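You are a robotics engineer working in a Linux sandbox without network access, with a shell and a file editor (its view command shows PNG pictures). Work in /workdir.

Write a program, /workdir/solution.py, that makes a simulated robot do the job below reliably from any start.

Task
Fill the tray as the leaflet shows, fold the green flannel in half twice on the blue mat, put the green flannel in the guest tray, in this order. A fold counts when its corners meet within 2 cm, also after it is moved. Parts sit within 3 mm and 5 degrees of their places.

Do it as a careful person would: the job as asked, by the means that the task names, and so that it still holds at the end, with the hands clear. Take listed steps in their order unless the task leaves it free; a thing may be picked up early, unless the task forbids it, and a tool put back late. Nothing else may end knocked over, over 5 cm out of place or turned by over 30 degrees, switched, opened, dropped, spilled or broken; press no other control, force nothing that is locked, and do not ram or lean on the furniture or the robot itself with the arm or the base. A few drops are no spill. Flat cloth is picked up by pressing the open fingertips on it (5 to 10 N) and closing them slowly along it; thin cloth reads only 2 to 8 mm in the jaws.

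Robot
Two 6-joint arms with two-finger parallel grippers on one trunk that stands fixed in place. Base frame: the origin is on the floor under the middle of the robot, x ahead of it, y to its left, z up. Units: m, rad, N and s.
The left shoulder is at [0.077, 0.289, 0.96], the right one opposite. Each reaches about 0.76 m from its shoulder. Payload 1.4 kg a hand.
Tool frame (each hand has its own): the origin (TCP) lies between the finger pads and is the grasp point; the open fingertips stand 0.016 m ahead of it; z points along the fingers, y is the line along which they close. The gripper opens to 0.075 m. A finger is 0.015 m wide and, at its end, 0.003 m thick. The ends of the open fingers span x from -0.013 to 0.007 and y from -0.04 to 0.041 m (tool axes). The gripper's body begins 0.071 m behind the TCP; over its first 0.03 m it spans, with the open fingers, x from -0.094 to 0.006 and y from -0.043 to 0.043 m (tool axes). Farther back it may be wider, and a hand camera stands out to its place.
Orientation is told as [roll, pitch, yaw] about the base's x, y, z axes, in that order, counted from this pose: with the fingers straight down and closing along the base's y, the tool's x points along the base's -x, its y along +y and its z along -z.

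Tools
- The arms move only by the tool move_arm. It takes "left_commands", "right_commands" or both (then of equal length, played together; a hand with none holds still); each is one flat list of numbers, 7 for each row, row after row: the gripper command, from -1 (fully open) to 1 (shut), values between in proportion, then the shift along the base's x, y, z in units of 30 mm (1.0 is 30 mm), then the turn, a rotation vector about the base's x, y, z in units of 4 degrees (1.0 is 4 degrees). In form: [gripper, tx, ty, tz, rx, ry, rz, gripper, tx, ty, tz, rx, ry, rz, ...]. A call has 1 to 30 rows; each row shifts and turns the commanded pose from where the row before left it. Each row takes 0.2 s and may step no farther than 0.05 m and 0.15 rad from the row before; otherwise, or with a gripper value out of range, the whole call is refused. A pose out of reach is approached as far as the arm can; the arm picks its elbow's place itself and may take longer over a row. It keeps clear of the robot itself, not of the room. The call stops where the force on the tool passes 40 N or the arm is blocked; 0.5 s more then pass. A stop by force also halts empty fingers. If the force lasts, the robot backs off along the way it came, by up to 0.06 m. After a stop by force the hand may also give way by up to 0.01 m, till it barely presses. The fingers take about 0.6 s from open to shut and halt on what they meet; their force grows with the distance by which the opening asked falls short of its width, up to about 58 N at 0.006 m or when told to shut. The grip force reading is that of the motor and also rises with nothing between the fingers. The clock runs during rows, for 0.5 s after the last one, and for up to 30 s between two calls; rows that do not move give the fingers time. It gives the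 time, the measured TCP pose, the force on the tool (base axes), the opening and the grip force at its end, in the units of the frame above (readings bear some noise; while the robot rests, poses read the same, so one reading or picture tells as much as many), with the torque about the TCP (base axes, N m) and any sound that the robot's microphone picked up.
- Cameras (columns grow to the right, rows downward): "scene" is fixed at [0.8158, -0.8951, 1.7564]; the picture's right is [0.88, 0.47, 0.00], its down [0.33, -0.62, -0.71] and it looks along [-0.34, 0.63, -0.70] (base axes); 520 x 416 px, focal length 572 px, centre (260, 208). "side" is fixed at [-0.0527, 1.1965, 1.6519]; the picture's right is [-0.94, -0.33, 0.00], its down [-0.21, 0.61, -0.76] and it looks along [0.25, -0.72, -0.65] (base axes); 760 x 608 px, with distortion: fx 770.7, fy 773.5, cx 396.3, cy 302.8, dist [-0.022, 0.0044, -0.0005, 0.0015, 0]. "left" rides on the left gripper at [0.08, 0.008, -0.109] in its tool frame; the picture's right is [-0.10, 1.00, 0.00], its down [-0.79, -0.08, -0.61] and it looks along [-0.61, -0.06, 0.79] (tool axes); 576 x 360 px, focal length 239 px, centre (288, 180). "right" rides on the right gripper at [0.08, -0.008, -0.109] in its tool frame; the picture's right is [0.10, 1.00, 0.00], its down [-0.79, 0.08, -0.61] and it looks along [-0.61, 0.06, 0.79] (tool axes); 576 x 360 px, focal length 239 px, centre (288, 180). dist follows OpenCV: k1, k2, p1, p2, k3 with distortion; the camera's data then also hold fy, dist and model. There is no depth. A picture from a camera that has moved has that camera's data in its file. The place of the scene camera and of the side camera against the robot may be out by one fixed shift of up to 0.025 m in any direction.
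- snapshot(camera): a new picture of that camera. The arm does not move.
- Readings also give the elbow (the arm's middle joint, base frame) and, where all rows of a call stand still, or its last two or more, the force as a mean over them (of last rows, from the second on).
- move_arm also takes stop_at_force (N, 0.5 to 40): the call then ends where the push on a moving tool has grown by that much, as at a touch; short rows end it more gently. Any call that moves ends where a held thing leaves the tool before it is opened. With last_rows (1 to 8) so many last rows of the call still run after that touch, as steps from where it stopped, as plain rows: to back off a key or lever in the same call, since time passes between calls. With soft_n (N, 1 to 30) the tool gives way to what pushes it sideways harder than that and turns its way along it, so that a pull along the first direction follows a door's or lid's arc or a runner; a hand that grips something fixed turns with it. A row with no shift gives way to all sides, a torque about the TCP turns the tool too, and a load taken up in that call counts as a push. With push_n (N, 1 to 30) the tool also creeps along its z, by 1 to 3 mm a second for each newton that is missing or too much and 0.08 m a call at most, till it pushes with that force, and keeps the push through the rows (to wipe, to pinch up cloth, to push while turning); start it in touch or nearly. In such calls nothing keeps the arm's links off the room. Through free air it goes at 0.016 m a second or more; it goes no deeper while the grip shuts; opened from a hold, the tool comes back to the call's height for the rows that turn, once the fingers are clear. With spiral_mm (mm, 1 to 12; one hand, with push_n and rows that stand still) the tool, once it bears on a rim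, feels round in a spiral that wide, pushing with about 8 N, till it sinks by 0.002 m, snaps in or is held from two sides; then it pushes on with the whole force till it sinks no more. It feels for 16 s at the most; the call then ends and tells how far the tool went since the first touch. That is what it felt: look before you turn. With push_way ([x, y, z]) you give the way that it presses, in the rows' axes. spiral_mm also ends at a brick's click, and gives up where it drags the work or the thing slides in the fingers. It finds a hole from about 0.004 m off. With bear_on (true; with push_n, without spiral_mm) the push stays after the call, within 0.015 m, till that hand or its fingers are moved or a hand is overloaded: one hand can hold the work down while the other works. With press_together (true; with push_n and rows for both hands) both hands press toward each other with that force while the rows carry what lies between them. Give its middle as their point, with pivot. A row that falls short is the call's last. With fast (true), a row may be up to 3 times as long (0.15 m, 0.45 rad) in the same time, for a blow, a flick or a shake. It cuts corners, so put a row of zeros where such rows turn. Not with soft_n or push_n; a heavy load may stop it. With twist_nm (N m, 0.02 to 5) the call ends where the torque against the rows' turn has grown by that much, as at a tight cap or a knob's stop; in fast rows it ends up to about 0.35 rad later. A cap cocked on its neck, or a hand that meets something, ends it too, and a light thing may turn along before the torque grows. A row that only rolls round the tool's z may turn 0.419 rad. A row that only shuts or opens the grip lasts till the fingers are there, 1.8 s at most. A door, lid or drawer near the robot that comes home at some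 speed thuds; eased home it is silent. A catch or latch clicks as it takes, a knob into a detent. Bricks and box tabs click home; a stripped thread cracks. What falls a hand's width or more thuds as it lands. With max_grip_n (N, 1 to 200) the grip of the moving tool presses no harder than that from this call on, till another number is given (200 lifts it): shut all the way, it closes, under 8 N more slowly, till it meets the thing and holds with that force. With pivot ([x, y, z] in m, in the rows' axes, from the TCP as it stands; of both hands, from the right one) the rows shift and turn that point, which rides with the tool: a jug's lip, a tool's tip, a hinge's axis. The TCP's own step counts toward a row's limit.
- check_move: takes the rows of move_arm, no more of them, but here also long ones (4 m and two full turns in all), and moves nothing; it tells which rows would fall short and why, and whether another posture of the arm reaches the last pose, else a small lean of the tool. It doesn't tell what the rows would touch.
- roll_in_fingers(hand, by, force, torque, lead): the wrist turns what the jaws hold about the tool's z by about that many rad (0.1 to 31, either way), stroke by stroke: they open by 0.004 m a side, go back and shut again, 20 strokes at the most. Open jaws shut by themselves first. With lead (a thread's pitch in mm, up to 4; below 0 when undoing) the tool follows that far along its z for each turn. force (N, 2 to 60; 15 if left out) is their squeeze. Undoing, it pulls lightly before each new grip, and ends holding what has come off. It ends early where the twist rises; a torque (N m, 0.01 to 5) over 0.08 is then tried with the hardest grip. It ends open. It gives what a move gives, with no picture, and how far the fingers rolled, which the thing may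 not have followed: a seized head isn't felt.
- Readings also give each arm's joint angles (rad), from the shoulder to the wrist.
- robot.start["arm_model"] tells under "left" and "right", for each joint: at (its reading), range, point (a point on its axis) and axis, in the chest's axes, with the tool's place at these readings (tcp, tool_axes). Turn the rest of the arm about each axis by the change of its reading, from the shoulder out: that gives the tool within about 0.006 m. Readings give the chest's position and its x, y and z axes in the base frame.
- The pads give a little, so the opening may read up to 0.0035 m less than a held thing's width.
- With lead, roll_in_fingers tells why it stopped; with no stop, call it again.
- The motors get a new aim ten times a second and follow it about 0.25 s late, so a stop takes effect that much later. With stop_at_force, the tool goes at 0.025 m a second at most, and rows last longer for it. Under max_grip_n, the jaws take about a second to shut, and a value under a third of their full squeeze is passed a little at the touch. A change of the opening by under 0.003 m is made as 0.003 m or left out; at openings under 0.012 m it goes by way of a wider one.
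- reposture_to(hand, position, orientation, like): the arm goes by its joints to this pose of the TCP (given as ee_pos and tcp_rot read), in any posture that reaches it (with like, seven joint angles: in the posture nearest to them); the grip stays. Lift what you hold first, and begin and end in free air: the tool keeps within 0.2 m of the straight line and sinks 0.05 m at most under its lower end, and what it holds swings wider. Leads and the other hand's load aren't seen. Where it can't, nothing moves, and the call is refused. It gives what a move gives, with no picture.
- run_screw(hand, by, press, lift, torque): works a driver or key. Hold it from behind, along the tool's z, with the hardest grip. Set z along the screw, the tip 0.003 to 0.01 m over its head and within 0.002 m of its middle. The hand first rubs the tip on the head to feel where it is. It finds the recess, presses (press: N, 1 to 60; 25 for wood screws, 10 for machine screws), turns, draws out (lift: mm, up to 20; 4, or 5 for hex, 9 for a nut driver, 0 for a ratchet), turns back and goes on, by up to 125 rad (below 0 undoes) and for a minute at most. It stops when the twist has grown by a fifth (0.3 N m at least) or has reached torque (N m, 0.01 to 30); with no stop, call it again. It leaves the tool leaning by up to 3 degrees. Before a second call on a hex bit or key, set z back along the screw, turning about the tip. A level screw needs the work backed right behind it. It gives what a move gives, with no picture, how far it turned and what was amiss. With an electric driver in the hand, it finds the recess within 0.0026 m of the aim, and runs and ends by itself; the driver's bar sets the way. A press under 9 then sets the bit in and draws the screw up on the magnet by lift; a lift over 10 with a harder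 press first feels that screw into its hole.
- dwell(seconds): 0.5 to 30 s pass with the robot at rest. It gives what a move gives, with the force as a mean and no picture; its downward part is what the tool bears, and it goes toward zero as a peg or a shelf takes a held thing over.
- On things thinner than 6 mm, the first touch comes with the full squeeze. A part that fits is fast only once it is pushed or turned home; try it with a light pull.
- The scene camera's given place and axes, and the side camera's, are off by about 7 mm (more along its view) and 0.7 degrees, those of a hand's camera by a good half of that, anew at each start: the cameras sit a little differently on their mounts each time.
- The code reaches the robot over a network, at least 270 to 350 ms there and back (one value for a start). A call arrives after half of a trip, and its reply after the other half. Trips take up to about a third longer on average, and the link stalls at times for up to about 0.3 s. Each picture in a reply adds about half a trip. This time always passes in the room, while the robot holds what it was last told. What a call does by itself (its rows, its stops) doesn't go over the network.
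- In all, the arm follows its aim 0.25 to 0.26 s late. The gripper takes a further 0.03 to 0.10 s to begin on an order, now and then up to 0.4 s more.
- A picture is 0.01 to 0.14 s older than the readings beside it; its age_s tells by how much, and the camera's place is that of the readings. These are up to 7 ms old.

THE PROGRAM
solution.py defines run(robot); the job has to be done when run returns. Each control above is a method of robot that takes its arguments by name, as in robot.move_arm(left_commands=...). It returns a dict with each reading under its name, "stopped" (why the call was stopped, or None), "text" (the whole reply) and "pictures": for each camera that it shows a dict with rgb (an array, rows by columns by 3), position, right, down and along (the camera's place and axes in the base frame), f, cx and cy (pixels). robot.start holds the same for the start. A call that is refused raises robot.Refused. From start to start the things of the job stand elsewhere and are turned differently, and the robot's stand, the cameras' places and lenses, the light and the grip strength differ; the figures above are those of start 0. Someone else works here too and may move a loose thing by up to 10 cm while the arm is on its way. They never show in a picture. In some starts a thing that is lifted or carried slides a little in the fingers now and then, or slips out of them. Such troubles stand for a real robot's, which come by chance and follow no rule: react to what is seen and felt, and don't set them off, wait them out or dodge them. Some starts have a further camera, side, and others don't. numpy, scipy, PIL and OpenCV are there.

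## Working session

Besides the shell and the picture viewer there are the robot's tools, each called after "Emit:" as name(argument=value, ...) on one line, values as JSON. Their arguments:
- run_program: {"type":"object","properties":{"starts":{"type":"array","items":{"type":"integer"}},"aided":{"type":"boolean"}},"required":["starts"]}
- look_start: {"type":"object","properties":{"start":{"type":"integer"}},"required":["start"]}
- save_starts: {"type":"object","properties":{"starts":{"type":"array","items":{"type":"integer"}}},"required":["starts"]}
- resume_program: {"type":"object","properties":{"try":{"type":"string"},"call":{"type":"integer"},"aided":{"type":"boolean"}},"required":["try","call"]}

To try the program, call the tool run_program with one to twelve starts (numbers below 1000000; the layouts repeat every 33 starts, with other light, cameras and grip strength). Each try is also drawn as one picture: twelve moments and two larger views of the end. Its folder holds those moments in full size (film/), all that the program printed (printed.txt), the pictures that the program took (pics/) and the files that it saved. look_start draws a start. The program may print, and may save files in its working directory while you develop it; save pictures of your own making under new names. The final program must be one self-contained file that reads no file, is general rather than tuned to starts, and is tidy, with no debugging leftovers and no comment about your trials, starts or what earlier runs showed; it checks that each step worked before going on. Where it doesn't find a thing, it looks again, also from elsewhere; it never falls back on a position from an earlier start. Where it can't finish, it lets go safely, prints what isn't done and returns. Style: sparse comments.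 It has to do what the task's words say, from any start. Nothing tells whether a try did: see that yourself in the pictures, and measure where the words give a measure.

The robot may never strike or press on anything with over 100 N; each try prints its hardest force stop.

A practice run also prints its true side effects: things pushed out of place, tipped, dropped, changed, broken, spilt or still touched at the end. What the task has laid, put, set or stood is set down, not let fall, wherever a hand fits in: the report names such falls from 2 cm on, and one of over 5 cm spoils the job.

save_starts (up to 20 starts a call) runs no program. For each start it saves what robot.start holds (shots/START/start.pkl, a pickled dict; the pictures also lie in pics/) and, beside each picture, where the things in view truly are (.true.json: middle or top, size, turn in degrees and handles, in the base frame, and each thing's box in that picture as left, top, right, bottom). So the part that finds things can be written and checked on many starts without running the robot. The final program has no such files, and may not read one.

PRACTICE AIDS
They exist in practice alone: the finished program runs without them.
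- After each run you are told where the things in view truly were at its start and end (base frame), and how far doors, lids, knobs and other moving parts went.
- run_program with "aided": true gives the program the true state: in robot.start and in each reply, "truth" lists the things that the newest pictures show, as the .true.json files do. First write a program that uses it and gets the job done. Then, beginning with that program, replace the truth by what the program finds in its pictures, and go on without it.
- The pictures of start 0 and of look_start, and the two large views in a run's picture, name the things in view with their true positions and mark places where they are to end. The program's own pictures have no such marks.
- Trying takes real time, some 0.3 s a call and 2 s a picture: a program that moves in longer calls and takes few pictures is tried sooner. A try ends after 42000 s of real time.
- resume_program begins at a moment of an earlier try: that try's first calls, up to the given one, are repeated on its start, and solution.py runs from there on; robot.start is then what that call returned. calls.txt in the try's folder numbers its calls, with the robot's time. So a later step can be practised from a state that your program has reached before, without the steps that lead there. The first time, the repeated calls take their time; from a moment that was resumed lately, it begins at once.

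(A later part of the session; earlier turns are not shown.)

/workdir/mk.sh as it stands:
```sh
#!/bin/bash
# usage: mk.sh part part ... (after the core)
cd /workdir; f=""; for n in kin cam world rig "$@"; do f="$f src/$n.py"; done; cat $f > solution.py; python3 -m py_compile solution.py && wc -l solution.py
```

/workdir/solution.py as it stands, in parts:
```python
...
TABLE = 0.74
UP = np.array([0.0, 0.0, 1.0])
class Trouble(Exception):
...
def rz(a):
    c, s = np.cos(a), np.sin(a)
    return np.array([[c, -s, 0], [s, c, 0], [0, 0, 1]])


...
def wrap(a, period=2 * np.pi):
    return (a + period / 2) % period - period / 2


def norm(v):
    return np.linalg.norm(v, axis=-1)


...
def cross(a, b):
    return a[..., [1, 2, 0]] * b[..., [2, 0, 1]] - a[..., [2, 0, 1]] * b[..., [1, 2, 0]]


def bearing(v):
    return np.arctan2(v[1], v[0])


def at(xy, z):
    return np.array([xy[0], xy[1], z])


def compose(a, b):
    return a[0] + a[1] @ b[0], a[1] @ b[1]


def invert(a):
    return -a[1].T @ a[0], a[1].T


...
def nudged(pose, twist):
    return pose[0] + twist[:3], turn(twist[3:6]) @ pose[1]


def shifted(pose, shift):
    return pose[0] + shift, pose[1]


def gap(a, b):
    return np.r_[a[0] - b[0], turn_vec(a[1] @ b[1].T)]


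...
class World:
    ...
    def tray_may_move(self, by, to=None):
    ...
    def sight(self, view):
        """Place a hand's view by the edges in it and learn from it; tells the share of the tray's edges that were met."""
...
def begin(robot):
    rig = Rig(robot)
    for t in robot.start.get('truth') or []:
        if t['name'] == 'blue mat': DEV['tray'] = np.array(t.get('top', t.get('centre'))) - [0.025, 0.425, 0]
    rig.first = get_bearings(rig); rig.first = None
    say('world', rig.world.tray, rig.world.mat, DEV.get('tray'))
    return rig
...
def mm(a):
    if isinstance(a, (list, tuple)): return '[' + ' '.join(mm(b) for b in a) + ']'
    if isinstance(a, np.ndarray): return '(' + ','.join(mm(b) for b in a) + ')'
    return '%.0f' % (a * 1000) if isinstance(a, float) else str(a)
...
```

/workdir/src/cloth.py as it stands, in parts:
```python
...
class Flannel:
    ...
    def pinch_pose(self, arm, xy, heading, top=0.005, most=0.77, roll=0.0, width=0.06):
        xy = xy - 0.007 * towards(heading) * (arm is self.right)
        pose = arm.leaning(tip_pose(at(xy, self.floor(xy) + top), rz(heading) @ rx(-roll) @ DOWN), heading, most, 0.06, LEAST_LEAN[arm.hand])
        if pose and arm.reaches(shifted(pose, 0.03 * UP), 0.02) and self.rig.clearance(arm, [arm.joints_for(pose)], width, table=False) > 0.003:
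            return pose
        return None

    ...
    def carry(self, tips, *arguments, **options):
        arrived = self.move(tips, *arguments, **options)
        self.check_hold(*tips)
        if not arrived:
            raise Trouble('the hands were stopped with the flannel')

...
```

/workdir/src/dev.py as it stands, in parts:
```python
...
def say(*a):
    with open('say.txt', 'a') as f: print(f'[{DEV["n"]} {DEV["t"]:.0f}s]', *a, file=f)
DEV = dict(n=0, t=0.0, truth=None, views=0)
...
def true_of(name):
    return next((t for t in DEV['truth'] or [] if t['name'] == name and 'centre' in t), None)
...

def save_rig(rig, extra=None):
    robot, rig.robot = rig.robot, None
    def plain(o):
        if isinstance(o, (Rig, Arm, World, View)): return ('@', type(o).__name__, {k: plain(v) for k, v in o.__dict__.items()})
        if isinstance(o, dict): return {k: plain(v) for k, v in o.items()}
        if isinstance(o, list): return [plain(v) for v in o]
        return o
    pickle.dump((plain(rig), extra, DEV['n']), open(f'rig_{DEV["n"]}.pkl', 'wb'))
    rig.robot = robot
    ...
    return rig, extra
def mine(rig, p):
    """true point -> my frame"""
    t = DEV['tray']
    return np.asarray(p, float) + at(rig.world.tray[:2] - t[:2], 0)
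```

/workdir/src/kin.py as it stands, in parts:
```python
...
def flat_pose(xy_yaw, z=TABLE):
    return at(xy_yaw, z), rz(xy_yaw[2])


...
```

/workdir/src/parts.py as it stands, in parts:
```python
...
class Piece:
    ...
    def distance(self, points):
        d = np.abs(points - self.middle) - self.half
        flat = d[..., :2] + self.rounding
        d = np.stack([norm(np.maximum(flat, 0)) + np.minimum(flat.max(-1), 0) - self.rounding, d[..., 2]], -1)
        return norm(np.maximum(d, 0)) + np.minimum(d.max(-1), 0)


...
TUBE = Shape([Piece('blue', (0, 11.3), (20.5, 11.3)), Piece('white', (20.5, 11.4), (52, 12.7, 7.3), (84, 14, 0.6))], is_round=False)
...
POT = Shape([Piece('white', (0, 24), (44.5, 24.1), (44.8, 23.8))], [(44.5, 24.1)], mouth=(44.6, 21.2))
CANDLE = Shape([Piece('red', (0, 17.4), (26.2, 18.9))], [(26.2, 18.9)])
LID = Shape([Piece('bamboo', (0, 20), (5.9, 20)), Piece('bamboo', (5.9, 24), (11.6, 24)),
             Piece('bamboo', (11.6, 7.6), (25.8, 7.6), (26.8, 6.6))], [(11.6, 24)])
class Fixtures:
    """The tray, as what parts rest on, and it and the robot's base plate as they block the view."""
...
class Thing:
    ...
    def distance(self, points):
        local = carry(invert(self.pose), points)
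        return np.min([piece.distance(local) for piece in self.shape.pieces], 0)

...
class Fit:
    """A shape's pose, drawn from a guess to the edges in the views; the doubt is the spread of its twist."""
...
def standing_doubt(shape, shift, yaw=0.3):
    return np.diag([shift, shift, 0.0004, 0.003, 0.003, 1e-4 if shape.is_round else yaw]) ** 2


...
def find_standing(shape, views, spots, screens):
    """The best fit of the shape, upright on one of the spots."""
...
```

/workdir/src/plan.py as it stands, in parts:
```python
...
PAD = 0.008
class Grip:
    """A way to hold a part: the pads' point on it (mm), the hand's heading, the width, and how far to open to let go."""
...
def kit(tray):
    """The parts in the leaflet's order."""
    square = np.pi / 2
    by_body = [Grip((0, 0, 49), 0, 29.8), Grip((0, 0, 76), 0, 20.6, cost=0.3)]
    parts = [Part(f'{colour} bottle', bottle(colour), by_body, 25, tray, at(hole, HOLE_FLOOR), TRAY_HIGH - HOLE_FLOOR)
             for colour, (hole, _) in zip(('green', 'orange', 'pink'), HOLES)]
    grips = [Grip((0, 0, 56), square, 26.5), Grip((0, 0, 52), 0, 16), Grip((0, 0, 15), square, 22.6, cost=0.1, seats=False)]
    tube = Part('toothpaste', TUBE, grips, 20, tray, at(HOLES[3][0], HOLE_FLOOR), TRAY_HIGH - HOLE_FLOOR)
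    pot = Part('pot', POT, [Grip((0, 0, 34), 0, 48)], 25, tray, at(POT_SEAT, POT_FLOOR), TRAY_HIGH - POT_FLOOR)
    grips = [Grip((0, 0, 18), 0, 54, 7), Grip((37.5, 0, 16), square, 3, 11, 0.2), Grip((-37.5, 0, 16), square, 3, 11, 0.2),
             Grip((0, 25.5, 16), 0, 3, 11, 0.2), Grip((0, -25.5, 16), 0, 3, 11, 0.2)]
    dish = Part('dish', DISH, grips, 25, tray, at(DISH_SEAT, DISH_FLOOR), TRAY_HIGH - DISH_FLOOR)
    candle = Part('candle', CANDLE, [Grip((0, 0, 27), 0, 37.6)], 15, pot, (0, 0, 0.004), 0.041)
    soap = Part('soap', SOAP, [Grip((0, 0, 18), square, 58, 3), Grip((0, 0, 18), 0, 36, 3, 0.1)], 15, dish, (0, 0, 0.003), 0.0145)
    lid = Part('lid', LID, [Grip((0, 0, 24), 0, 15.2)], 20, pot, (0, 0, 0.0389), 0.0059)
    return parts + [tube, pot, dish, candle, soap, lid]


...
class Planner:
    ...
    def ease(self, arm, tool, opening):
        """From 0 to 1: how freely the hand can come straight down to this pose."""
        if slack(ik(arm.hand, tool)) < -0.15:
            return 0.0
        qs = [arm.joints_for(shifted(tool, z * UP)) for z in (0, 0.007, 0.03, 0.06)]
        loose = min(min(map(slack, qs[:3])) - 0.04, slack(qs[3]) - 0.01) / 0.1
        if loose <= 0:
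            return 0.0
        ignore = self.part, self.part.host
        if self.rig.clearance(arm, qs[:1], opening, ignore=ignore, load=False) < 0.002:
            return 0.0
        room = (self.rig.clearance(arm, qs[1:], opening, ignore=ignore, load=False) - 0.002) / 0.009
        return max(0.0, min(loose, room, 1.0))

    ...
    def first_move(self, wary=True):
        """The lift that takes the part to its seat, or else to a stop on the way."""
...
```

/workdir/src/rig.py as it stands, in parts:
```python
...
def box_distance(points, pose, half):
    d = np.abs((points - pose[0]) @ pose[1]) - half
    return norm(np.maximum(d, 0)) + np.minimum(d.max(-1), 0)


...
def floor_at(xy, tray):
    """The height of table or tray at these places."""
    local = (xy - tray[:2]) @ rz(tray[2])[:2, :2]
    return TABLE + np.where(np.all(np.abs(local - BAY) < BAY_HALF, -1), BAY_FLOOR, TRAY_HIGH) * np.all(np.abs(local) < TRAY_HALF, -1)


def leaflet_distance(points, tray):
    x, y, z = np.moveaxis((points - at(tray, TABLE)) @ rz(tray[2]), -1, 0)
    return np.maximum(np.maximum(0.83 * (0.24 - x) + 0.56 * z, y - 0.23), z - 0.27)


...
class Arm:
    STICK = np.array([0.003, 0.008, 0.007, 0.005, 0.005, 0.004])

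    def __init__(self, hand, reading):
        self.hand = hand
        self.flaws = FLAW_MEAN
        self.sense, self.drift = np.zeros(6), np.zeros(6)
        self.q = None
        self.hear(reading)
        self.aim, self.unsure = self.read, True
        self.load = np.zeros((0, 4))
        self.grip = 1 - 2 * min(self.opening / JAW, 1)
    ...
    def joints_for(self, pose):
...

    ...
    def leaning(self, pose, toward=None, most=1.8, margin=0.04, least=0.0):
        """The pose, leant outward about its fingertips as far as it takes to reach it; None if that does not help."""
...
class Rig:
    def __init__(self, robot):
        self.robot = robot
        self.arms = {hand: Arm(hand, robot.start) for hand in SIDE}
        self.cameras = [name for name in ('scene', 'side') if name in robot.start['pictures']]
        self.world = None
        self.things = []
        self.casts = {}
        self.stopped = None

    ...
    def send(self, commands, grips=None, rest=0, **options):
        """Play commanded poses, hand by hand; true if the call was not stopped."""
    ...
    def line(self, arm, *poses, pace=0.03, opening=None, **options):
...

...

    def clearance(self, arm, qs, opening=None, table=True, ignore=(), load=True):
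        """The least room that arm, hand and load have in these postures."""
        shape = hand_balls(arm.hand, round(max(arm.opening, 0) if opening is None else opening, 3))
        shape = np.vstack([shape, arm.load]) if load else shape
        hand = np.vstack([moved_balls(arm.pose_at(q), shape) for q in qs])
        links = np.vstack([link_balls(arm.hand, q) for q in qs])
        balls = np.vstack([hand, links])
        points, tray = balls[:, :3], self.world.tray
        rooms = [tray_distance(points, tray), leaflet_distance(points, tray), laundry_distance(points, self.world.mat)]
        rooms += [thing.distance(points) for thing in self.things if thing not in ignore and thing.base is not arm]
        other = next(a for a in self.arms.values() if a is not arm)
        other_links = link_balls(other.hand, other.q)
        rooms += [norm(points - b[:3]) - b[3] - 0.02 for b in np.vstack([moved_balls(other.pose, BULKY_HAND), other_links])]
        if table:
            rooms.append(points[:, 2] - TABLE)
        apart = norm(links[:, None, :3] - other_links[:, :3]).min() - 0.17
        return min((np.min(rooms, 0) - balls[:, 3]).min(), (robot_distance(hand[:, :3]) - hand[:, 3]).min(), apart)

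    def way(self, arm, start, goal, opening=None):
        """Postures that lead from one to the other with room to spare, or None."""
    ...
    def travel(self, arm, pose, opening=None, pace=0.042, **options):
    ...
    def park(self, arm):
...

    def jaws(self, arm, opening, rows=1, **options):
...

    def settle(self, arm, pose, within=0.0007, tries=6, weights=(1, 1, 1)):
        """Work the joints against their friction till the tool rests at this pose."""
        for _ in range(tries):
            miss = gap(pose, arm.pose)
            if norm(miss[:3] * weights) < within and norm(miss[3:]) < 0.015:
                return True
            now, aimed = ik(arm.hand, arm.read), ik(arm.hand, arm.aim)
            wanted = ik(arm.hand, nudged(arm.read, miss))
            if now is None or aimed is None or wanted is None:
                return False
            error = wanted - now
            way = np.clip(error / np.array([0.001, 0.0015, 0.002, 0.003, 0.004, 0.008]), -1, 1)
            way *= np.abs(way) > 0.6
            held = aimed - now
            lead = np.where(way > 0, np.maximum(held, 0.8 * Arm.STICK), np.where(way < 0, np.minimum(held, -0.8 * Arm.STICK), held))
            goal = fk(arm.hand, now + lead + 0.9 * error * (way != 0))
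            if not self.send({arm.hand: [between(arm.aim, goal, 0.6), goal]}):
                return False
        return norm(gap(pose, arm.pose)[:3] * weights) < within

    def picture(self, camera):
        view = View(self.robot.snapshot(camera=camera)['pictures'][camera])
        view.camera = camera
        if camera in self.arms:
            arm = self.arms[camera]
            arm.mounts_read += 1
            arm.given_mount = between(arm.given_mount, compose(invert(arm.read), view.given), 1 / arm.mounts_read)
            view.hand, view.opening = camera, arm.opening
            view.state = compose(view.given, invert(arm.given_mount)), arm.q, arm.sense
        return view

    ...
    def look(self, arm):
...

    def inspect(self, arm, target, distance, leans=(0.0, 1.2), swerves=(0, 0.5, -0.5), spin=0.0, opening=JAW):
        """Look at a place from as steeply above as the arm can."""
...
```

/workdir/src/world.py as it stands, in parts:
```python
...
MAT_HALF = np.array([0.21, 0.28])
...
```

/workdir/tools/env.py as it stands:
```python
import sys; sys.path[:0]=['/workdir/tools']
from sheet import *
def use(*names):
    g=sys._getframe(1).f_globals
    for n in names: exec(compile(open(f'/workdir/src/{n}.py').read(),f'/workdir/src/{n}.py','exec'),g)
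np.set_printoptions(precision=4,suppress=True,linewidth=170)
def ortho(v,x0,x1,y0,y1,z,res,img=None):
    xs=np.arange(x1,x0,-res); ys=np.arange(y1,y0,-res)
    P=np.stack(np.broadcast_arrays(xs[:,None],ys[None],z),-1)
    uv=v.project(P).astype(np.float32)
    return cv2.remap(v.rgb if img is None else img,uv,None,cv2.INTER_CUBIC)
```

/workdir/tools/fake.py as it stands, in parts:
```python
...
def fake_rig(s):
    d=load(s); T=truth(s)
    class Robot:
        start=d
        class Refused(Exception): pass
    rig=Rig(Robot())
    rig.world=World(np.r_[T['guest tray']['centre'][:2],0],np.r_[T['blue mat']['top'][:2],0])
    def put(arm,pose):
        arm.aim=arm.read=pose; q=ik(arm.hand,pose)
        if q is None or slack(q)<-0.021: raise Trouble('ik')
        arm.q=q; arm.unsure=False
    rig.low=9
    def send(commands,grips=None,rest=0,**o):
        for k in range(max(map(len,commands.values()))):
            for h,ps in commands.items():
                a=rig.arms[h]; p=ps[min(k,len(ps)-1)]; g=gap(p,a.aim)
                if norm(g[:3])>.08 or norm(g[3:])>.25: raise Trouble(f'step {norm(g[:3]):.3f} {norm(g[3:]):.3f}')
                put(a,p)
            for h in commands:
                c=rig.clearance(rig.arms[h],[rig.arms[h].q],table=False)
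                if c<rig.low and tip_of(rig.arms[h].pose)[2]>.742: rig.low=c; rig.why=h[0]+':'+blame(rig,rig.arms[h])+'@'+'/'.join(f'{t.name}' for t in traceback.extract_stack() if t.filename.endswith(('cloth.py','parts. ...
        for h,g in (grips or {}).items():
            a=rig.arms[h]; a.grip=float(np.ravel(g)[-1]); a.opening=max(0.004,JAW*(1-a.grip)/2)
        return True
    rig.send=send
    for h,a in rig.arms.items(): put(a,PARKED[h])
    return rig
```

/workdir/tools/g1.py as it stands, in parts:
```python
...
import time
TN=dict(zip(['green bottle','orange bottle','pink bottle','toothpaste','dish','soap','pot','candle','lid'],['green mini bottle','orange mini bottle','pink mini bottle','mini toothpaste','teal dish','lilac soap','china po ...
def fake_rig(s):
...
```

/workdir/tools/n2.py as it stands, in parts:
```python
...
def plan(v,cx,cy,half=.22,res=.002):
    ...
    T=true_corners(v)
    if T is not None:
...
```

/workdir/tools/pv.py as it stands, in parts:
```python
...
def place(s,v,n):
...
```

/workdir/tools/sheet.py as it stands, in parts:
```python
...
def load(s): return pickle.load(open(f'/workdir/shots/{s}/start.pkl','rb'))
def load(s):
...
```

View /workdir/shots/9/pics/000_scene.png

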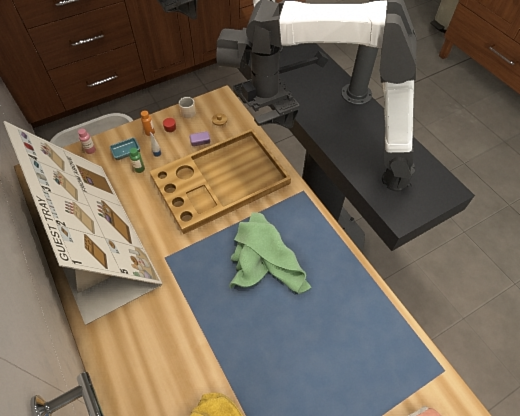

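```bash
cd /workdir && python3 - <<'EOF'
p='/workdir/src/rig.py'; s=open(p).read()
s=s.replace("    return np.maximum(np.maximum(0.83 * (0.24 - x) + 0.56 * z, y - 0.23), z - 0.27)","    foot = np.interp(y, (-0.25, -0.2), (0.32, 0.24))\n    return np.maximum(np.maximum(0.83 * (foot - x) + 0.56 * z, y - 0.23), z - 0.27)")
s=s.replace("def clearance(self, arm, qs, opening=None, table=True, ignore=(), load=True):","def clearance(self, arm, qs, opening=None, floor=None, ignore=(), load=True):")
s=s.replace('''        if table:
            rooms.append(points[:, 2] - TABLE)
''','''        rooms.append(points[:, 2] - (self.lowest if floor is None else floor))
''')
s=s.replace("        self.things = []\n","        self.things = []\n        self.lowest = TABLE\n")
a=s.index("    def settle(self"); b=s.index("    def picture(self, camera):")
s=s[:a]+s[b:]
s=s.replace("    STICK = np.array([0.003, 0.008, 0.007, 0.005, 0.005, 0.004])\n\n","")
open(p,'w').write(s)
p='/workdir/src/cloth.py'; s=open(p).read()
s=s.replace("table=False","floor=0")
open(p,'w').write(s)
p='/workdir/tools/fake.py'; s=open(p).read()
s=s.replace("table=False","floor=0")
open(p,'w').write(s)
p='/workdir/src/plan.py'; s=open(p).read()
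s=s.replace("opening, ignore=ignore, load=False)","opening, TABLE, ignore, False)")
s=s.replace('''Grip((0, 0, 18), 0, 54, 7), Grip((37.5, 0, 16), square, 3, 11, 0.2), Grip((-37.5, 0, 16), square, 3, 11, 0.2),
             Grip((0, 25.5, 16), 0, 3, 11, 0.2), Grip((0, -25.5, 16), 0, 3, 11, 0.2)]''','''Grip((0, 0, 19.6), 0, 54, 7), Grip((37.5, 0, 19.6), square, 3, 11, 0.2), Grip((-37.5, 0, 19.6), square, 3, 11, 0.2),
             Grip((0, 25.5, 19.6), 0, 3, 11, 0.2), Grip((0, -25.5, 19.6), 0, 3, 11, 0.2)]''')
open(p,'w').write(s)
EOF
cat > src/fill.py <<'EOF'


# ---------------------------------------------------------------- filling the tray

ABOVE_PARTS = TABLE + 0.085
FOUND = 0.33
LOOKOUTS = (((-0.14, -0.21), 0.0), ((-0.02, -0.23), 0.0), ((0.06, -0.2), 1.0), ((0.06, -0.25), -1.0), ((0.21, -0.2), 0.0))


class Filler:
    def __init__(self, rig):
        self.rig = rig
        self.tray = Fixtures(rig.world)
        self.parts = kit(self.tray)
        rig.lowest = ABOVE_PARTS

    # ---- finding

    def screens(self, part):
        return [self.tray] + [thing for thing in self.rig.things if thing is not part]

    def set_down(self, part, pose):
        on_tray = floor_at(pose[0][:2], self.rig.world.tray) > TABLE
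        part.put(pose, self.tray if on_tray else None)
        if part not in self.rig.things:
            self.rig.things.append(part)

    def refit(self, part, views, shift=0.003):
        """Follow a resting part over a short way; None if it is out of sight."""
        fit = Fit(part.shape, part.pose, views, standing_doubt(part.shape, shift, 40 * shift), self.screens(part))
        note('refit', self, part, fit)
        if fit.merit > FOUND:
            self.set_down(part, fit.pose)
        return fit.merit > FOUND if fit.seen > 0.4 or fit.merit > FOUND else None

    def survey(self):
        """Find the parts that are not yet in their places."""
        rig, arm = self.rig, self.rig.arms['right']
        views = []
        for offset, spin in LOOKOUTS:
            with contextlib.suppress(Trouble):
                views.append(rig.inspect(arm, carry(self.tray.pose, at(offset, 0.02)), 0.31, spin=spin))
        rig.park(arm)
        loose = sorted((part for part in self.parts if not part.seated), key=lambda part: part.shape in (POT, TUBE, LID))
        lost = [part for part in loose if part not in rig.things or not self.refit(part, views)]
        rig.things = [thing for thing in rig.things if thing not in lost]
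        xy = rig.world.tray[:2] + np.mgrid[-0.27:0.33:0.003, -0.42:0.12:0.003].reshape(2, -1).T
        spots = np.c_[xy, floor_at(xy, rig.world.tray)]
        spots = spots[leaflet_distance(spots, rig.world.tray) > -0.02]
        for part in lost:
            free = np.all([thing.distance(spots + 0.005 * UP) > 0.005 for thing in rig.things] + [spots[:, 2] > 0], 0)
            fit = find_standing(part.shape, views, spots[free], self.screens(part))
            note('found', self, part, fit)
            if fit.merit > FOUND:
                self.set_down(part, fit.pose)

    # ---- moving

    def steer(self, arm, offset, goal, gain=0.8):
        """Move the aim by what a frame on the tool still misses of its goal; gives what it misses then."""
        miss = gap(goal, compose(arm.pose, offset))
        step = np.where(np.abs(miss) > [0.004, 0.004, 0.004, 0.03, 0.03, 0.03], 1.0, gain) * miss
        aim = compose(nudged(compose(arm.aimed(), offset), step), invert(offset))
        if not self.rig.line(arm, aim, pace=0.012, rest=1):
            raise Trouble(f'the {arm.hand} hand has met something')
        return gap(goal, compose(arm.pose, offset))

    def aloft(self, arm, tool, least, opening=None):
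        """The lowest pose over this one from which the hand can travel."""
        best = (-1.0, None)
        for rise in np.arange(least, least + 0.16, 0.015):
            pose = arm.leaning(shifted(tool, rise * UP), most=0.3, margin=0.02)
            if pose:
                room = self.rig.clearance(arm, [arm.joints_for(pose)], opening)
                best = max(best, (room, pose), key=lambda pair: pair[0])
                if room > 0.018:
                    break
        if best[1] is None:
            raise Trouble(f'the {arm.hand} arm has no room to rise')
        return best[1]

    def rise(self, arm, least=0.02):
        tool = arm.pose
        self.rig.line(arm, shifted(tool, least * UP), self.aloft(arm, tool, least + 0.01), pace=0.018)

    def close_in(self, part, move):
        """Bring the open fingers down around the part, watching it all the way."""
        rig, arm = self.rig, move.arm
        twin = compose(invert(part.pose), move.start)
        offset = invert(move.hold)

        def goal(rise):
            return shifted(compose(part.pose, twin), rise * UP)

        rig.travel(arm, self.aloft(arm, compose(move.start, move.hold), 0.05, move.grip.wide), move.grip.wide)
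        view = rig.look(arm)
        if any(self.refit(other, [view]) is False for other in self.parts if other in rig.things and not other.seated):
            raise Trouble('a part has been moved')
        over = part.shape.height - move.grip.point[2] + 0.02
        rig.line(arm, compose(goal(over + 0.012), move.hold), pace=0.02)
        for rises in ((over,), (over / 2, 0.006)):
            for rise in rises:
                self.steer(arm, offset, goal(rise))
            if not self.refit(part, [rig.look(arm)], 0.002):
                raise Trouble(f'the {part.name} has been moved')
        for _ in range(6):
            miss = self.steer(arm, offset, goal(0))
            note('close in', self, part, miss)
            if norm(miss[:2]) < 0.0013 and abs(miss[2]) < 0.0012:
                break
        return twin

    def take(self, part, move):
        rig, arm = self.rig, move.arm
        twin = self.close_in(part, move)
        rig.jaws(arm, 0, max_grip_n=part.squeeze)
        rig.send({arm.hand: [arm.aim] * 2})
        note('shut', self, part, arm.opening - move.grip.width)
        if not move.grip.width - 0.006 < arm.opening < move.grip.width + 0.004 or arm.opening < 0.0003:
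            raise Trouble(f'the {part.name} is not in the fingers')
        view = rig.look(arm)
        standing, aimed = compose(part.pose, twin), compose(arm.pose, invert(move.hold))
        closing = arm.pose[1][:, 1]
        guess = standing[0] + closing * (closing @ (aimed[0] - standing[0])), standing[1]
        if not part.shape.is_round:
            guess = guess[0], rz(gap(aimed, standing)[5]) @ guess[1]
        fit = Fit(part.shape, guess, [view], standing_doubt(part.shape, 0.001, 0.03), self.screens(part), (4, 3, 2, 2))
        note('gripped', self, part, fit)
        part.put(fit.pose if fit.merit > FOUND else guess, arm)
        outline = carry(part.local, np.vstack([part.shape.points[::5], part.shape.points[::5] * [1, 1, 0.5]]))
        arm.load = np.c_[outline, np.zeros(len(outline))]
        rig.lowest = TABLE
        self.rise(arm)
        self.watch_hold(part, move)

    def watch_hold(self, part, move):
        """See how the part sits in the fingers."""
        arm = move.arm
        if arm.opening < max(move.grip.width - 0.008, 0.0003):
            raise Trouble(f'the {part.name} has slipped out of the fingers')
        view = self.rig.look(arm)
        pad, closing = carry(arm.pose, PAD * UP), arm.pose[1][:, 1]
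        level = cross(closing, UP)
        fits = []
        for slide, pivot in ((0.0003, 0.006), (0.005, 0.1)):
            twists = [np.r_[way, 0, 0, 0] for way in (slide * UP, 0.4 * slide * level, 0.0003 * closing)]
            twists += [np.r_[cross(way, part.pose[0] - pad), way] for way in (pivot * closing, 0.006 * level, (1e-4 if part.shape.is_round else 0.01) * UP)]
            fits.append(Fit(part.shape, part.pose, [view], np.transpose(twists) @ twists, self.screens(part), (9, 6, 4, 3, 2, 2)[3 * (slide < 0.001):]))
        fit = fits[fits[1].met > fits[0].met + 0.1]
        note('held', self, part, fit, fits)
        if fit.merit > FOUND / 2:
            part.put(fit.pose, arm)

    def lower(self, part, move):
        """Bring the held part down into its place; true if it got there."""
        rig, arm = self.rig, move.arm
        twin = compose(invert(part.seat), move.goal) if move.seats else None
        sunk = part.sunk if move.seats else 0.0
        short = max(0.0, sunk - move.grip.point[2] + 0.01) if part.shape is CANDLE else 0.0

        def goal(rise):
            return shifted(compose(part.seat, twin) if twin else move.goal, rise * UP)

        def to(rise):
            return self.steer(arm, part.local, goal(rise))

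        rig.travel(arm, self.aloft(arm, compose(goal(0), invert(part.local)), sunk + 0.03), pace=0.025)
        self.watch_hold(part, move)
        for attempt in range(4):
            rig.line(arm, compose(goal(sunk + 0.028), invert(part.local)), pace=0.018)
            for rise in (0.02, 0.013):
                to(sunk + rise)
            self.watch_hold(part, move)
            for rise in (0.008, 0.005, 0.003, 0.002, 0.002, 0.002):
                miss = to(sunk + rise)
                note('over', self, part, rise, miss)
                if rise < 0.004 and norm(miss[:2]) < 0.0006:
                    break
            for rise in np.r_[np.arange(sunk - 0.003, short + 0.002, -0.006), short, short, short, short]:
                miss = to(rise)
                lag = (arm.pose[0] - arm.aimed()[0])[2]
                note('in', self, part, rise, miss, lag)
                if lag > 0.02 or rise == short and miss[2] > -0.0007:
                    break
            if rise - miss[2] < max(short + 0.003, sunk - 0.005):
                return True
        return False

    def release(self, part, move):
        rig, arm = self.rig, move.arm
        pose = part.pose
        rig.jaws(arm, move.grip.width + move.grip.play, 3)
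        rig.send({arm.hand: [arm.aim] * 2})
        arm.load = np.zeros((0, 4))
        self.set_down(part, compose(part.seat, (np.zeros(3), part.seat[1].T @ move.goal[1])) if move.seats else (at(pose[0], move.goal[0][2]), pose[1]))
        rig.world.tray_may_move(0.0007)
        rig.lowest = ABOVE_PARTS
        self.rise(arm, part.shape.height - move.grip.point[2] + 0.02)

    def check(self, part, arm):
        """Look whether the part sits in its place."""
        view = self.rig.inspect(arm, carry(part.seat, part.shape.middle), 0.22)
        doubt = np.diag([0.002, 0.002, 0.0005, 0.01, 0.01, 1e-4 if part.shape.is_round else 0.05]) ** 2
        fit = Fit(part.shape, part.pose, [view], doubt, self.screens(part))
        note('check', self, part, fit, gap(fit.pose, part.pose))
        part.seated = True
        if fit.merit > FOUND:
            self.set_down(part, fit.pose)

    def seat(self, part):
        rig = self.rig
        for attempt in range(4):
            move = Planner(rig, part).first_move(attempt == 0) if part in rig.things else None
            note('plan', self, part, move)
            try:
                if move is None:
                    raise Trouble(f'the {part.name} cannot be taken')
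                self.take(part, move)
                note('lowered', self, part, self.lower(part, move))
                self.release(part, move)
                if move.seats:
                    self.check(part, move.arm)
                rig.park(move.arm)
                if part.seated:
                    return
            except Trouble as trouble:
                note('trouble', self, part, trouble)
                if move:
                    arm = move.arm
                    if arm.grip > 0.99:
                        rig.jaws(arm, move.grip.wide, 3)
                    if part.base is arm:
                        rig.things.remove(part)
                        part.base = None
                    arm.load, rig.lowest = np.zeros((0, 4)), ABOVE_PARTS
                    self.rise(arm)
                    rig.park(arm)
                self.survey()
EOF
cat > src/q0.py <<'EOF'

TN = dict(zip(['green bottle','orange bottle','pink bottle','toothpaste','dish','soap','pot','candle','lid'],['green mini bottle','orange mini bottle','pink mini bottle','mini toothpaste','teal dish','lilac soap','china pot','red votive candle','bamboo lid']))
def tenth(a): return '(' + ','.join('%.1f' % (x * 1000) for x in a[:3]) + ('|' + ','.join('%.1f' % np.degrees(x) for x in a[3:]) if len(a) > 3 else '') + ')'
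def error_of(rig, part, pose):
    t = true_of(TN[part.name])
    if not t: return '?'
    tray = true_of('guest tray'); DEV['tray_now'] = tray or DEV.get('tray_now')
    m = DEV['tray_now']['centre'] if DEV['tray_now'] else DEV['tray']
    c = rz(rig.world.tray[2]) @ (np.array(t['centre']) - at(m, 0)) + at(rig.world.tray, 0)
    out = 'err' + mm(carry(pose, part.shape.middle) - c)
    if not part.shape.is_round: out += '%.0f' % np.degrees(wrap(bearing(pose[1][:, 0]) - np.radians(t['yaw']) - rig.world.tray[2], np.pi))
    return out + ''.join(f' {k}={v}' for k, v in t.items() if k not in ('name', 'centre', 'size', 'yaw', 'box', 'top_z', 'handles'))
def show(f, part, a):
    if isinstance(a, Fit): return 'm%.2f c%.2f s%.1f ' % (a.met, a.colour, a.seen) + error_of(f.rig, part, a.pose)
    if isinstance(a, list): return '[' + '; '.join('%.2f ' % b.met + tenth(gap(b.pose, part.pose)) for b in a) + ']'
    if isinstance(a, Move): return '%s grip%d lean%.1f merit%.2f %s' % (a.arm.hand, part.grips.index(a.grip), a.lean, a.merit, 'seat' if a.seats else 'stop')
    if isinstance(a, np.ndarray): return tenth(a)
    return '%.1f' % (a * 1000) if isinstance(a, float) else str(a)
cloth_note = note
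def note(tag, f, *a):
    if not isinstance(f, Filler): return cloth_note(tag, f, *a)
    say(tag, a[0].name, *[show(f, a[0], b) for b in a[1:]])
EOF
cat > src/q1.py <<'EOF'

def run(robot):
    rig = begin(robot); f = Filler(rig); f.survey()
    for part in f.parts:
        save_rig(rig, (DEV['tray'], f))
        f.seat(part)
    rig.picture('scene')
EOF
python3 - <<'EOF'
p='/workdir/src/dev.py'; s=open(p).read()
a=s.index('def save_rig'); b=s.index('def mine(')
s=s[:a]+'''def rebuild(name): return object.__new__(globals()[name])
class Saver(pickle.Pickler):
    def persistent_id(s, o):
        if isinstance(o, type) and globals().get(o.__name__) is o and o.__module__ == Rig.__module__: return o.__name__
        for n in ('TUBE', 'DISH', 'SOAP', 'POT', 'CANDLE', 'LID'):
            if o is globals().get(n, s): return n
        if isinstance(o, Spy): return 'robot'
def save_rig(rig, extra=None):
    with open(f'rig_{DEV["n"]}.pkl', 'wb') as f: Saver(f).dump((rig, extra, DEV['n']))
def load_rig(robot, path):
    u = type('U', (pickle.Unpickler,), {'persistent_load': lambda s, n: robot if n == 'robot' else globals()[n]})(open(path, 'rb'))
    rig, extra, DEV['n'] = u.load()
    return rig, extra
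'''+s[b:]
open(p,'w').write(s)
EOF
./mk.sh setup parts plan fill z0 q0 q1 dev && cd tools && timeout 500 python3 g1.py 9 5 15 31 24 0 | cut -c1-220
python3 - <<'EOF'
import sys; sys.path.insert(0,'/workdir')
g={'__name__':'sol'}; exec(open('/workdir/solution.py').read(),g)
import os; os.chdir('/tmp')
class R: pass
w=g['World'](g['np'].zeros(3),g['np'].zeros(3)); t=g['Fixtures'](w); k=g['kit'](t)
g['save_rig'](w,k); r,e=g['load_rig'](None,'rig_0.pkl'); print(type(r),e[3].shape is g['TUBE'],e[0].host.world is r)
EOF
```

```text
1852 solution.py
9 [0.4 0. ] 1s gre:r0/0.6=89 ora:r0/0.5=92 pin:r0/0.7=85 too:r0/0.3=95 pot:r0/0.3=94 dis:r3/0.3=66 can:r0/0.3=94 soa:r0/0.4=88 lid:r0/0.3=98
5 [0.5  0.05] 2s gre:l0/0.8=84 ora:r0/1.0=56 pin:r0/0.8=84 too:r0/0.8=77 pot:r0/0.6=89 dis:l2/0.4=65 can:r0/0.6=90 soa:l0/0.7=80 lid:r0/0.6=90
15 [0.36 0.1 ] 5s gre:l0/0.4=96 ora:r0/0.6=90 pin:l0/-0.3=68 too:r0/0.4=90 pot:l0/0.4=95 dis:l2/0.3=70 can:l0/0.5=93 soa:r1/-0.5=44>l0/0.3=88 lid:l0/-0.0=74
31 [0.45 0.1 ] 3s gre:l0/1.0=46 ora:l0/0.6=88 pin:r0/0.8=84 too:l1/0.9=32>l0/0.6=81 pot:l0/0.5=93 dis:l2/0.3=70 can:r0/0.5=93 soa:l1/0.7=36 lid:l0/0.4=96
24 [ 0.5  -0.05] 2s gre:l0/1.1=75 ora:r0/0.8=84 pin:r0/0.7=84 too:r0/0.6=88 pot:r0/0.4=96 dis:r1/0.5=60 can:r0/0.4=96 soa:r0/0.6=86 lid:r0/0.5=93
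0 [0.45 0.  ] 1s gre:r0/0.8=84 ora:r0/0.7=85 pin:r0/0.6=88 too:r0/0.7=84 pot:r0/0.3=95 dis:l2/0.3=69 can:r0/0.3=95 soa:r0/0.6=84 lid:r0/0.4=96
<class 'sol.World'> True True
```

```bash
cd /workdir && python3 - <<'EOF'
p='/workdir/src/rig.py'; s=open(p).read()
s=s.replace("        self.lowest = TABLE\n","        self.lowest, self.heap = TABLE, 0.0\n")
s=s.replace("        rooms.append(points[:, 2] - (self.lowest if floor is None else floor))\n","""        rooms.append(points[:, 2] - (self.lowest if floor is None else floor))
        if self.heap:
            rooms.append(box_distance(points, flat_pose(self.world.mat), np.r_[MAT_HALF - 0.02, self.heap]))
""")
open(p,'w').write(s)
p='/workdir/src/fill.py'; s=open(p).read()
s=s.replace("        rig.lowest = ABOVE_PARTS\n\n    # ---- finding","        rig.lowest, rig.heap = ABOVE_PARTS, 0.05\n\n    # ---- finding")
open(p,'w').write(s)
EOF
./mk.sh setup parts plan fill z0 q0 q1 dev
```

```text
1854 solution.py
```

Emit:
run_program(starts=[0,5,15], aided=true)

```text
start 0: the program ran to its end; ended at 457 s after 221 calls; force stops 0; side effects: guest pink is still touched; picture: runs/027_start0/film.png
truly, at the start (base frame, m): green mini bottle middle [0.665, -0.061, 0.781], turned 22.0 degrees; orange mini bottle middle [0.614, -0.189, 0.781], turned -105.0 degrees; pink mini bottle middle [0.569, -0.277, 0.781], turned 121.0 degrees; mini toothpaste middle [0.668, -0.148, 0.782], turned 118.0 degrees; teal dish middle [0.326, -0.172, 0.749], turned -90.0 degrees; lilac soap middle [0.413, -0.186, 0.751], turned -32.0 degrees; china pot middle [0.439, -0.294, 0.762], turned -32.0 degrees; red votive candle middle [0.5, -0.188, 0.754], turned 49.0 degrees; bamboo lid middle [0.354, -0.287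, 0.753], turned 105.0 degrees; green flannel middle [0.51, 0.286, 0.764], its own corners [[0.596, 0.283, 0.748], [0.507, 0.253, 0.743], [0.554, 0.227, 0.76], [0.446, 0.427, 0.744]], 22% lying open; blue mat top [0.48, 0.425, 0.74], turned 90.0 degrees; guest tray top [0.398, 0.0, 0.748], turned -90.0 degrees; guest tray middle [0.455, 0.0, 0.754], turned -90.0 degrees
truly, at the end (base frame, m): green mini bottle middle [0.665, -0.061, 0.781], turned 22.0 degrees; orange mini bottle middle [0.614, -0.189, 0.781], turned -105.0 degrees; pink mini bottle middle [0.563, -0.278, 0.804], turned 121.0 degrees; mini toothpaste middle [0.668, -0.148, 0.782], turned 118.0 degrees; teal dish middle [0.326, -0.172, 0.749], turned -90.0 degrees; lilac soap middle [0.413, -0.186, 0.751], turned -32.0 degrees; china pot middle [0.439, -0.294, 0.762], turned -32.0 degrees; red votive candle middle [0.5, -0.188, 0.754], turned 49.0 degrees; bamboo lid middle [0.354, -0.287, 0.753], turned 105.0 degrees; green flannel middle [0.51, 0.286, 0.764], its own corners [[0.596, 0.283, 0.748], [0.507, 0.253, 0.743], [0.554, 0.227, 0.76], [0.446, 0.427, 0.744]], 22% lying open; blue mat top [0.48, 0.425, 0.74], turned 90.0 degrees; guest tray top [0.398, 0.0, 0.748], turned -90.0 degrees; guest tray middle [0.455, 0.0, 0.754], turned -90.0 degrees; leaflet middle [0.812, -0.093, 0.873], turned -87.0 degrees; folded pink t-shirt middle [0.446, 0.811, 0.79], turned -90.0 degrees; folded cream t-shirt middle [0.449, 0.804, 0.77], turned -89.0 degrees

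start 5: the program ran to its end; ended at 208 s after 97 calls; force stops 0; side effects: guest green is still touched; picture: runs/027_start5/film.png
truly, at the start (base frame, m): green mini bottle middle [0.535, -0.169, 0.781], turned -31.0 degrees; orange mini bottle middle [0.682, -0.115, 0.781], turned -180.0 degrees; pink mini bottle middle [0.537, -0.244, 0.781], turned 113.0 degrees; mini toothpaste middle [0.612, -0.108, 0.782], turned 159.0 degrees; teal dish middle [0.383, -0.125, 0.749], turned 84.0 degrees; lilac soap middle [0.465, -0.142, 0.751], turned -88.0 degrees; china pot middle [0.461, -0.227, 0.762], turned -163.0 degrees; red votive candle middle [0.656, -0.214, 0.754], turned -156.0 degrees; bamboo lid middle [0.348, -0.223, 0.753], turned 81.0 degrees; green flannel middle [0.527, 0.393, 0.766], its own corners [[0.6, 0.493, 0.743], [0.539, 0.367, 0.743], [0.591, 0.388, 0.763], [0.418, 0.483, 0.743]], 26% lying open; blue mat top [0.53, 0.475, 0.74], turned 90.0 degrees; guest tray top [0.448, 0.05, 0.748], turned -90.0 degrees; guest tray middle [0.505, 0.05, 0.754], turned -90.0 degrees
truly, at the end (base frame, m): green mini bottle middle [0.531, -0.164, 0.797], turned -31.0 degrees; orange mini bottle middle [0.682, -0.115, 0.781], turned -180.0 degrees; pink mini bottle middle [0.537, -0.244, 0.781], turned 113.0 degrees; mini toothpaste middle [0.612, -0.108, 0.782], turned 159.0 degrees; teal dish middle [0.383, -0.125, 0.749], turned 84.0 degrees; lilac soap middle [0.465, -0.142, 0.751], turned -88.0 degrees; china pot middle [0.461, -0.227, 0.762], turned -163.0 degrees; red votive candle middle [0.656, -0.214, 0.754], turned -156.0 degrees; bamboo lid middle [0.348, -0.223, 0.753], turned 81.0 degrees; green flannel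 middle [0.527, 0.393, 0.766], its own corners [[0.6, 0.493, 0.743], [0.539, 0.367, 0.743], [0.591, 0.388, 0.763], [0.418, 0.483, 0.743]], 26% lying open; blue mat top [0.53, 0.475, 0.74], turned 90.0 degrees; guest tray top [0.448, 0.05, 0.748], turned -90.0 degrees; guest tray middle [0.505, 0.05, 0.754], turned -90.0 degrees; leaflet middle [0.875, 0.031, 0.873], turned -92.0 degrees

start 15: the program ran to its end; ended at 105 s after 53 calls; force stops 0; side effects: guest green is still touched; picture: runs/027_start15/film.png
truly, at the start (base frame, m): green mini bottle middle [0.448, -0.092, 0.781], turned -130.0 degrees; orange mini bottle middle [0.381, -0.175, 0.781], turned -68.0 degrees; pink mini bottle middle [0.194, -0.051, 0.781], turned -68.0 degrees; mini toothpaste middle [0.523, -0.159, 0.782], turned -101.0 degrees; teal dish middle [0.32, -0.084, 0.749], turned 1.0 degrees; lilac soap middle [0.201, -0.198, 0.751], turned -156.0 degrees; china pot middle [0.305, -0.204, 0.762], turned 17.0 degrees; red votive candle middle [0.515, -0.053, 0.754], turned -26.0 degrees; bamboo lid middle [0.22, -0.13, 0.753], turned 7.0 degrees; green flannel middle [0.456, 0.425, 0.765], its own corners [[0.562, 0.461, 0.744], [0.457, 0.39, 0.744], [0.496, 0.349, 0.746], [0.377, 0.564, 0.745]], 24% lying open; blue mat top [0.38, 0.525, 0.74], turned 90.0 degrees; guest tray top [0.298, 0.1, 0.748], turned -90.0 degrees; guest tray middle [0.355, 0.1, 0.754], turned -90.0 degrees
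truly, at the end (base frame, m): green mini bottle middle [0.446, -0.09, 0.801], turned -130.0 degrees; orange mini bottle middle [0.381, -0.175, 0.781], turned -68.0 degrees; pink mini bottle middle [0.194, -0.051, 0.781], turned -68.0 degrees; mini toothpaste middle [0.523, -0.159, 0.782], turned -101.0 degrees; teal dish middle [0.32, -0.084, 0.749], turned 1.0 degrees; lilac soap middle [0.201, -0.198, 0.751], turned -156.0 degrees; china pot middle [0.305, -0.204, 0.762], turned 17.0 degrees; red votive candle middle [0.515, -0.053, 0.754], turned -26.0 degrees; bamboo lid middle [0.22, -0.13, 0.753], turned 7.0 degrees; green flannel middle [0.456, 0.425, 0.765], its own corners [[0.562, 0.461, 0.744], [0.457, 0.39, 0.744], [0.496, 0.349, 0.746], [0.377, 0.564, 0.745]], 24% lying open; blue mat top [0.38, 0.525, 0.74], turned 90.0 degrees; guest tray top [0.298, 0.1, 0.748], turned -90.0 degrees; guest tray middle [0.355, 0.1, 0.754], turned -90.0 degrees; leaflet middle [0.717, 0.032, 0.873], turned -94.0 degrees
```

```bash
cd /workdir && tail -n 22 runs/027_start15/say.txt | cut -c1-200; echo; grep -v "refit\|found" runs/027_start0/say.txt | cut -c1-170 | head -70
```

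```text
[48 100s] close in green bottle (0.4,1.2,-0.8|0.2,0.2,-0.0)
[50 103s] shut green bottle -0.9
[51 103s] gripped green bottle m0.56 c0.78 s0.8 err(2,0,0) tilt=0 foot_top_z=[0.74, 0.822]
[53 105s] Traceback (most recent call last):
  File "solution.py", line 1833, in run
    try: _run(Spy(robot))
         ~~~~^^^^^^^^^^^^
  File "solution.py", line 1795, in run
    f.seat(part)
    ~~~~~~^^^^^^
  File "solution.py", line 1712, in seat
    self.take(part, move)
    ~~~~~~~~~^^^^^^^^^^^^
  File "solution.py", line 1628, in take
    self.watch_hold(part, move)
    ~~~~~~~~~~~~~~~^^^^^^^^^^^^
  File "solution.py", line 1643, in watch_hold
    fit = fits[fits[1].met > fits[0].met + 0.1]
          ~~~~^^^^^^^^^^^^^^^^^^^^^^^^^^^^^^^^^
TypeError: list indices must be integers or slices, not numpy.bool

[53 105s] cpu 11.177931823

[28 54s] world [ 0.4572  0.0002 -0.0031] [ 0.4835  0.4254 -0.0028] [0.455 0.    0.74 ]
[39 77s] plan green bottle right grip0 lean0.8 merit0.84 seat
[47 98s] trouble green bottle the green bottle has been moved
[60 129s] plan green bottle right grip0 lean0.8 merit0.84 seat
[68 143s] trouble green bottle the green bottle has been moved
[81 174s] plan green bottle right grip0 lean0.8 merit0.84 seat
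[89 187s] trouble green bottle the green bottle has been moved
[102 218s] plan green bottle right grip0 lean0.8 merit0.84 seat
[110 232s] trouble green bottle the green bottle has been moved
[123 263s] plan orange bottle right grip0 lean0.7 merit0.87 seat
[131 276s] trouble orange bottle the orange bottle has been moved
[144 306s] plan orange bottle right grip0 lean0.7 merit0.87 seat
[152 319s] trouble orange bottle the orange bottle has been moved
[165 350s] plan orange bottle right grip0 lean0.7 merit0.87 seat
[173 362s] trouble orange bottle the orange bottle has been moved
[186 393s] plan orange bottle right grip0 lean0.7 merit0.87 seat
[194 406s] trouble orange bottle the orange bottle has been moved
[207 436s] plan pink bottle right grip0 lean0.6 merit0.91 seat
[216 451s] close in pink bottle (-0.4,-0.6,0.3|-0.0,0.0,-0.3)
[218 454s] shut pink bottle -0.8
[219 454s] gripped pink bottle m0.55 c0.54 s0.8 err(0,0,1) tilt=0 foot_top_z=[0.74, 0.822]
[221 456s] Traceback (most recent call last):
  File "solution.py", line 1833, in run
    try: _run(Spy(robot))
         ~~~~^^^^^^^^^^^^
  File "solution.py", line 1795, in run
    f.seat(part)
    ~~~~~~^^^^^^
  File "solution.py", line 1712, in seat
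    self.take(part, move)
    ~~~~~~~~~^^^^^^^^^^^^
  File "solution.py", line 1628, in take
    self.watch_hold(part, move)
    ~~~~~~~~~~~~~~~^^^^^^^^^^^^
  File "solution.py", line 1643, in watch_hold
    fit = fits[fits[1].met > fits[0].met + 0.1]
          ~~~~^^^^^^^^^^^^^^^^^^^^^^^^^^^^^^^^^
TypeError: list indices must be integers or slices, not numpy.bool

[221 456s] cpu 28.21280847
```

```bash
cd /workdir && sed -n '2,45p' runs/027_start0/say.txt | cut -c1-130 | grep -v "s0.0"; cd tools && python3 vw.py 027_start0 30,32,34,36,38,41,44,47,125,128,131,209,212,215,219,221
```

```text
[39 77s] found green bottle m0.59 c0.66 s1.6 err(1,1,-0) tilt=0 foot_top_z=[0.74, 0.822]
[39 77s] found orange bottle m0.71 c0.78 s4.3 err(1,0,-0) tilt=0 foot_top_z=[0.74, 0.822]
[39 77s] found pink bottle m0.76 c0.97 s3.1 err(0,0,-0) tilt=0 foot_top_z=[0.74, 0.822]
[39 77s] found dish m0.76 c0.92 s2.5 err(-0,-0,-0)0 tilt=0 foot_top_z=[0.74, 0.758]
[39 77s] found candle m0.84 c0.99 s4.0 err(1,0,-1) tilt=0 foot_top_z=[0.74, 0.767]
[39 77s] found soap m0.80 c0.99 s3.6 err(1,0,-0)-0 tilt=0 foot_top_z=[0.74, 0.762]
[39 77s] found toothpaste m0.67 c0.85 s3.0 err(1,-0,-0)4 tilt=0 foot_top_z=[0.74, 0.824]
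[39 77s] found pot m0.80 c0.97 s3.0 err(0,-0,0) tilt=0 foot_top_z=[0.74, 0.785]
[39 77s] found lid m0.74 c0.99 s2.5 err(1,-0,0) tilt=0 foot_top_z=[0.74, 0.767]
[39 77s] plan green bottle right grip0 lean0.8 merit0.84 seat
[41 90s] refit green bottle m0.66 c0.79 s0.8 err(1,1,-0) tilt=0 foot_top_z=[0.74, 0.822]
[41 90s] refit toothpaste m0.67 c0.96 s0.4 err(0,0,-0)4 tilt=0 foot_top_z=[0.74, 0.824]
[44 93s] refit green bottle m0.65 c0.79 s0.8 err(1,1,-0) tilt=0 foot_top_z=[0.74, 0.822]
[47 98s] refit green bottle m0.28 c0.10 s0.9 err(2,1,-0) tilt=0 foot_top_z=[0.74, 0.822]
[47 98s] trouble green bottle the green bottle has been moved
[60 129s] refit green bottle m0.62 c0.62 s1.6 err(2,1,-0) tilt=0 foot_top_z=[0.74, 0.822]
[60 129s] refit orange bottle m0.65 c0.76 s4.3 err(0,-0,0) tilt=0 foot_top_z=[0.74, 0.822]
[60 129s] refit pink bottle m0.74 c0.96 s3.1 err(-0,0,-0) tilt=0 foot_top_z=[0.74, 0.822]
[60 129s] refit dish m0.76 c0.92 s2.7 err(-1,-1,-0)0 tilt=0 foot_top_z=[0.74, 0.758]
[60 129s] refit candle m0.84 c0.99 s4.0 err(0,-0,-1) tilt=0 foot_top_z=[0.74, 0.767]
[60 129s] refit soap m0.83 c0.99 s3.6 err(0,-0,-0)-0 tilt=0 foot_top_z=[0.74, 0.762]
[60 129s] refit toothpaste m0.62 c0.86 s3.0 err(-1,-1,-0)4 tilt=0 foot_top_z=[0.74, 0.824]
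[60 129s] refit pot m0.82 c0.97 s3.1 err(-0,-1,0) tilt=0 foot_top_z=[0.74, 0.785]
[60 129s] refit lid m0.76 c0.99 s2.5 err(0,-1,0) tilt=0 foot_top_z=[0.74, 0.767]
[60 129s] plan green bottle right grip0 lean0.8 merit0.84 seat
[62 135s] refit green bottle m0.71 c0.79 s0.7 err(1,1,-1) tilt=0 foot_top_z=[0.74, 0.822]
[62 135s] refit toothpaste m0.73 c0.96 s0.4 err(-1,1,-0)5 tilt=0 foot_top_z=[0.74, 0.824]
[65 138s] refit green bottle m0.63 c0.80 s0.9 err(2,1,-1) tilt=0 foot_top_z=[0.74, 0.822]
[68 143s] refit green bottle m0.29 c0.09 s0.9 err(2,1,-1) tilt=0 foot_top_z=[0.74, 0.822]
[68 143s] trouble green bottle the green bottle has been moved
[30, 32, 34, 36, 38, 41, 44, 47, 125, 128, 131, 209, 212, 215, 219, 221]
```

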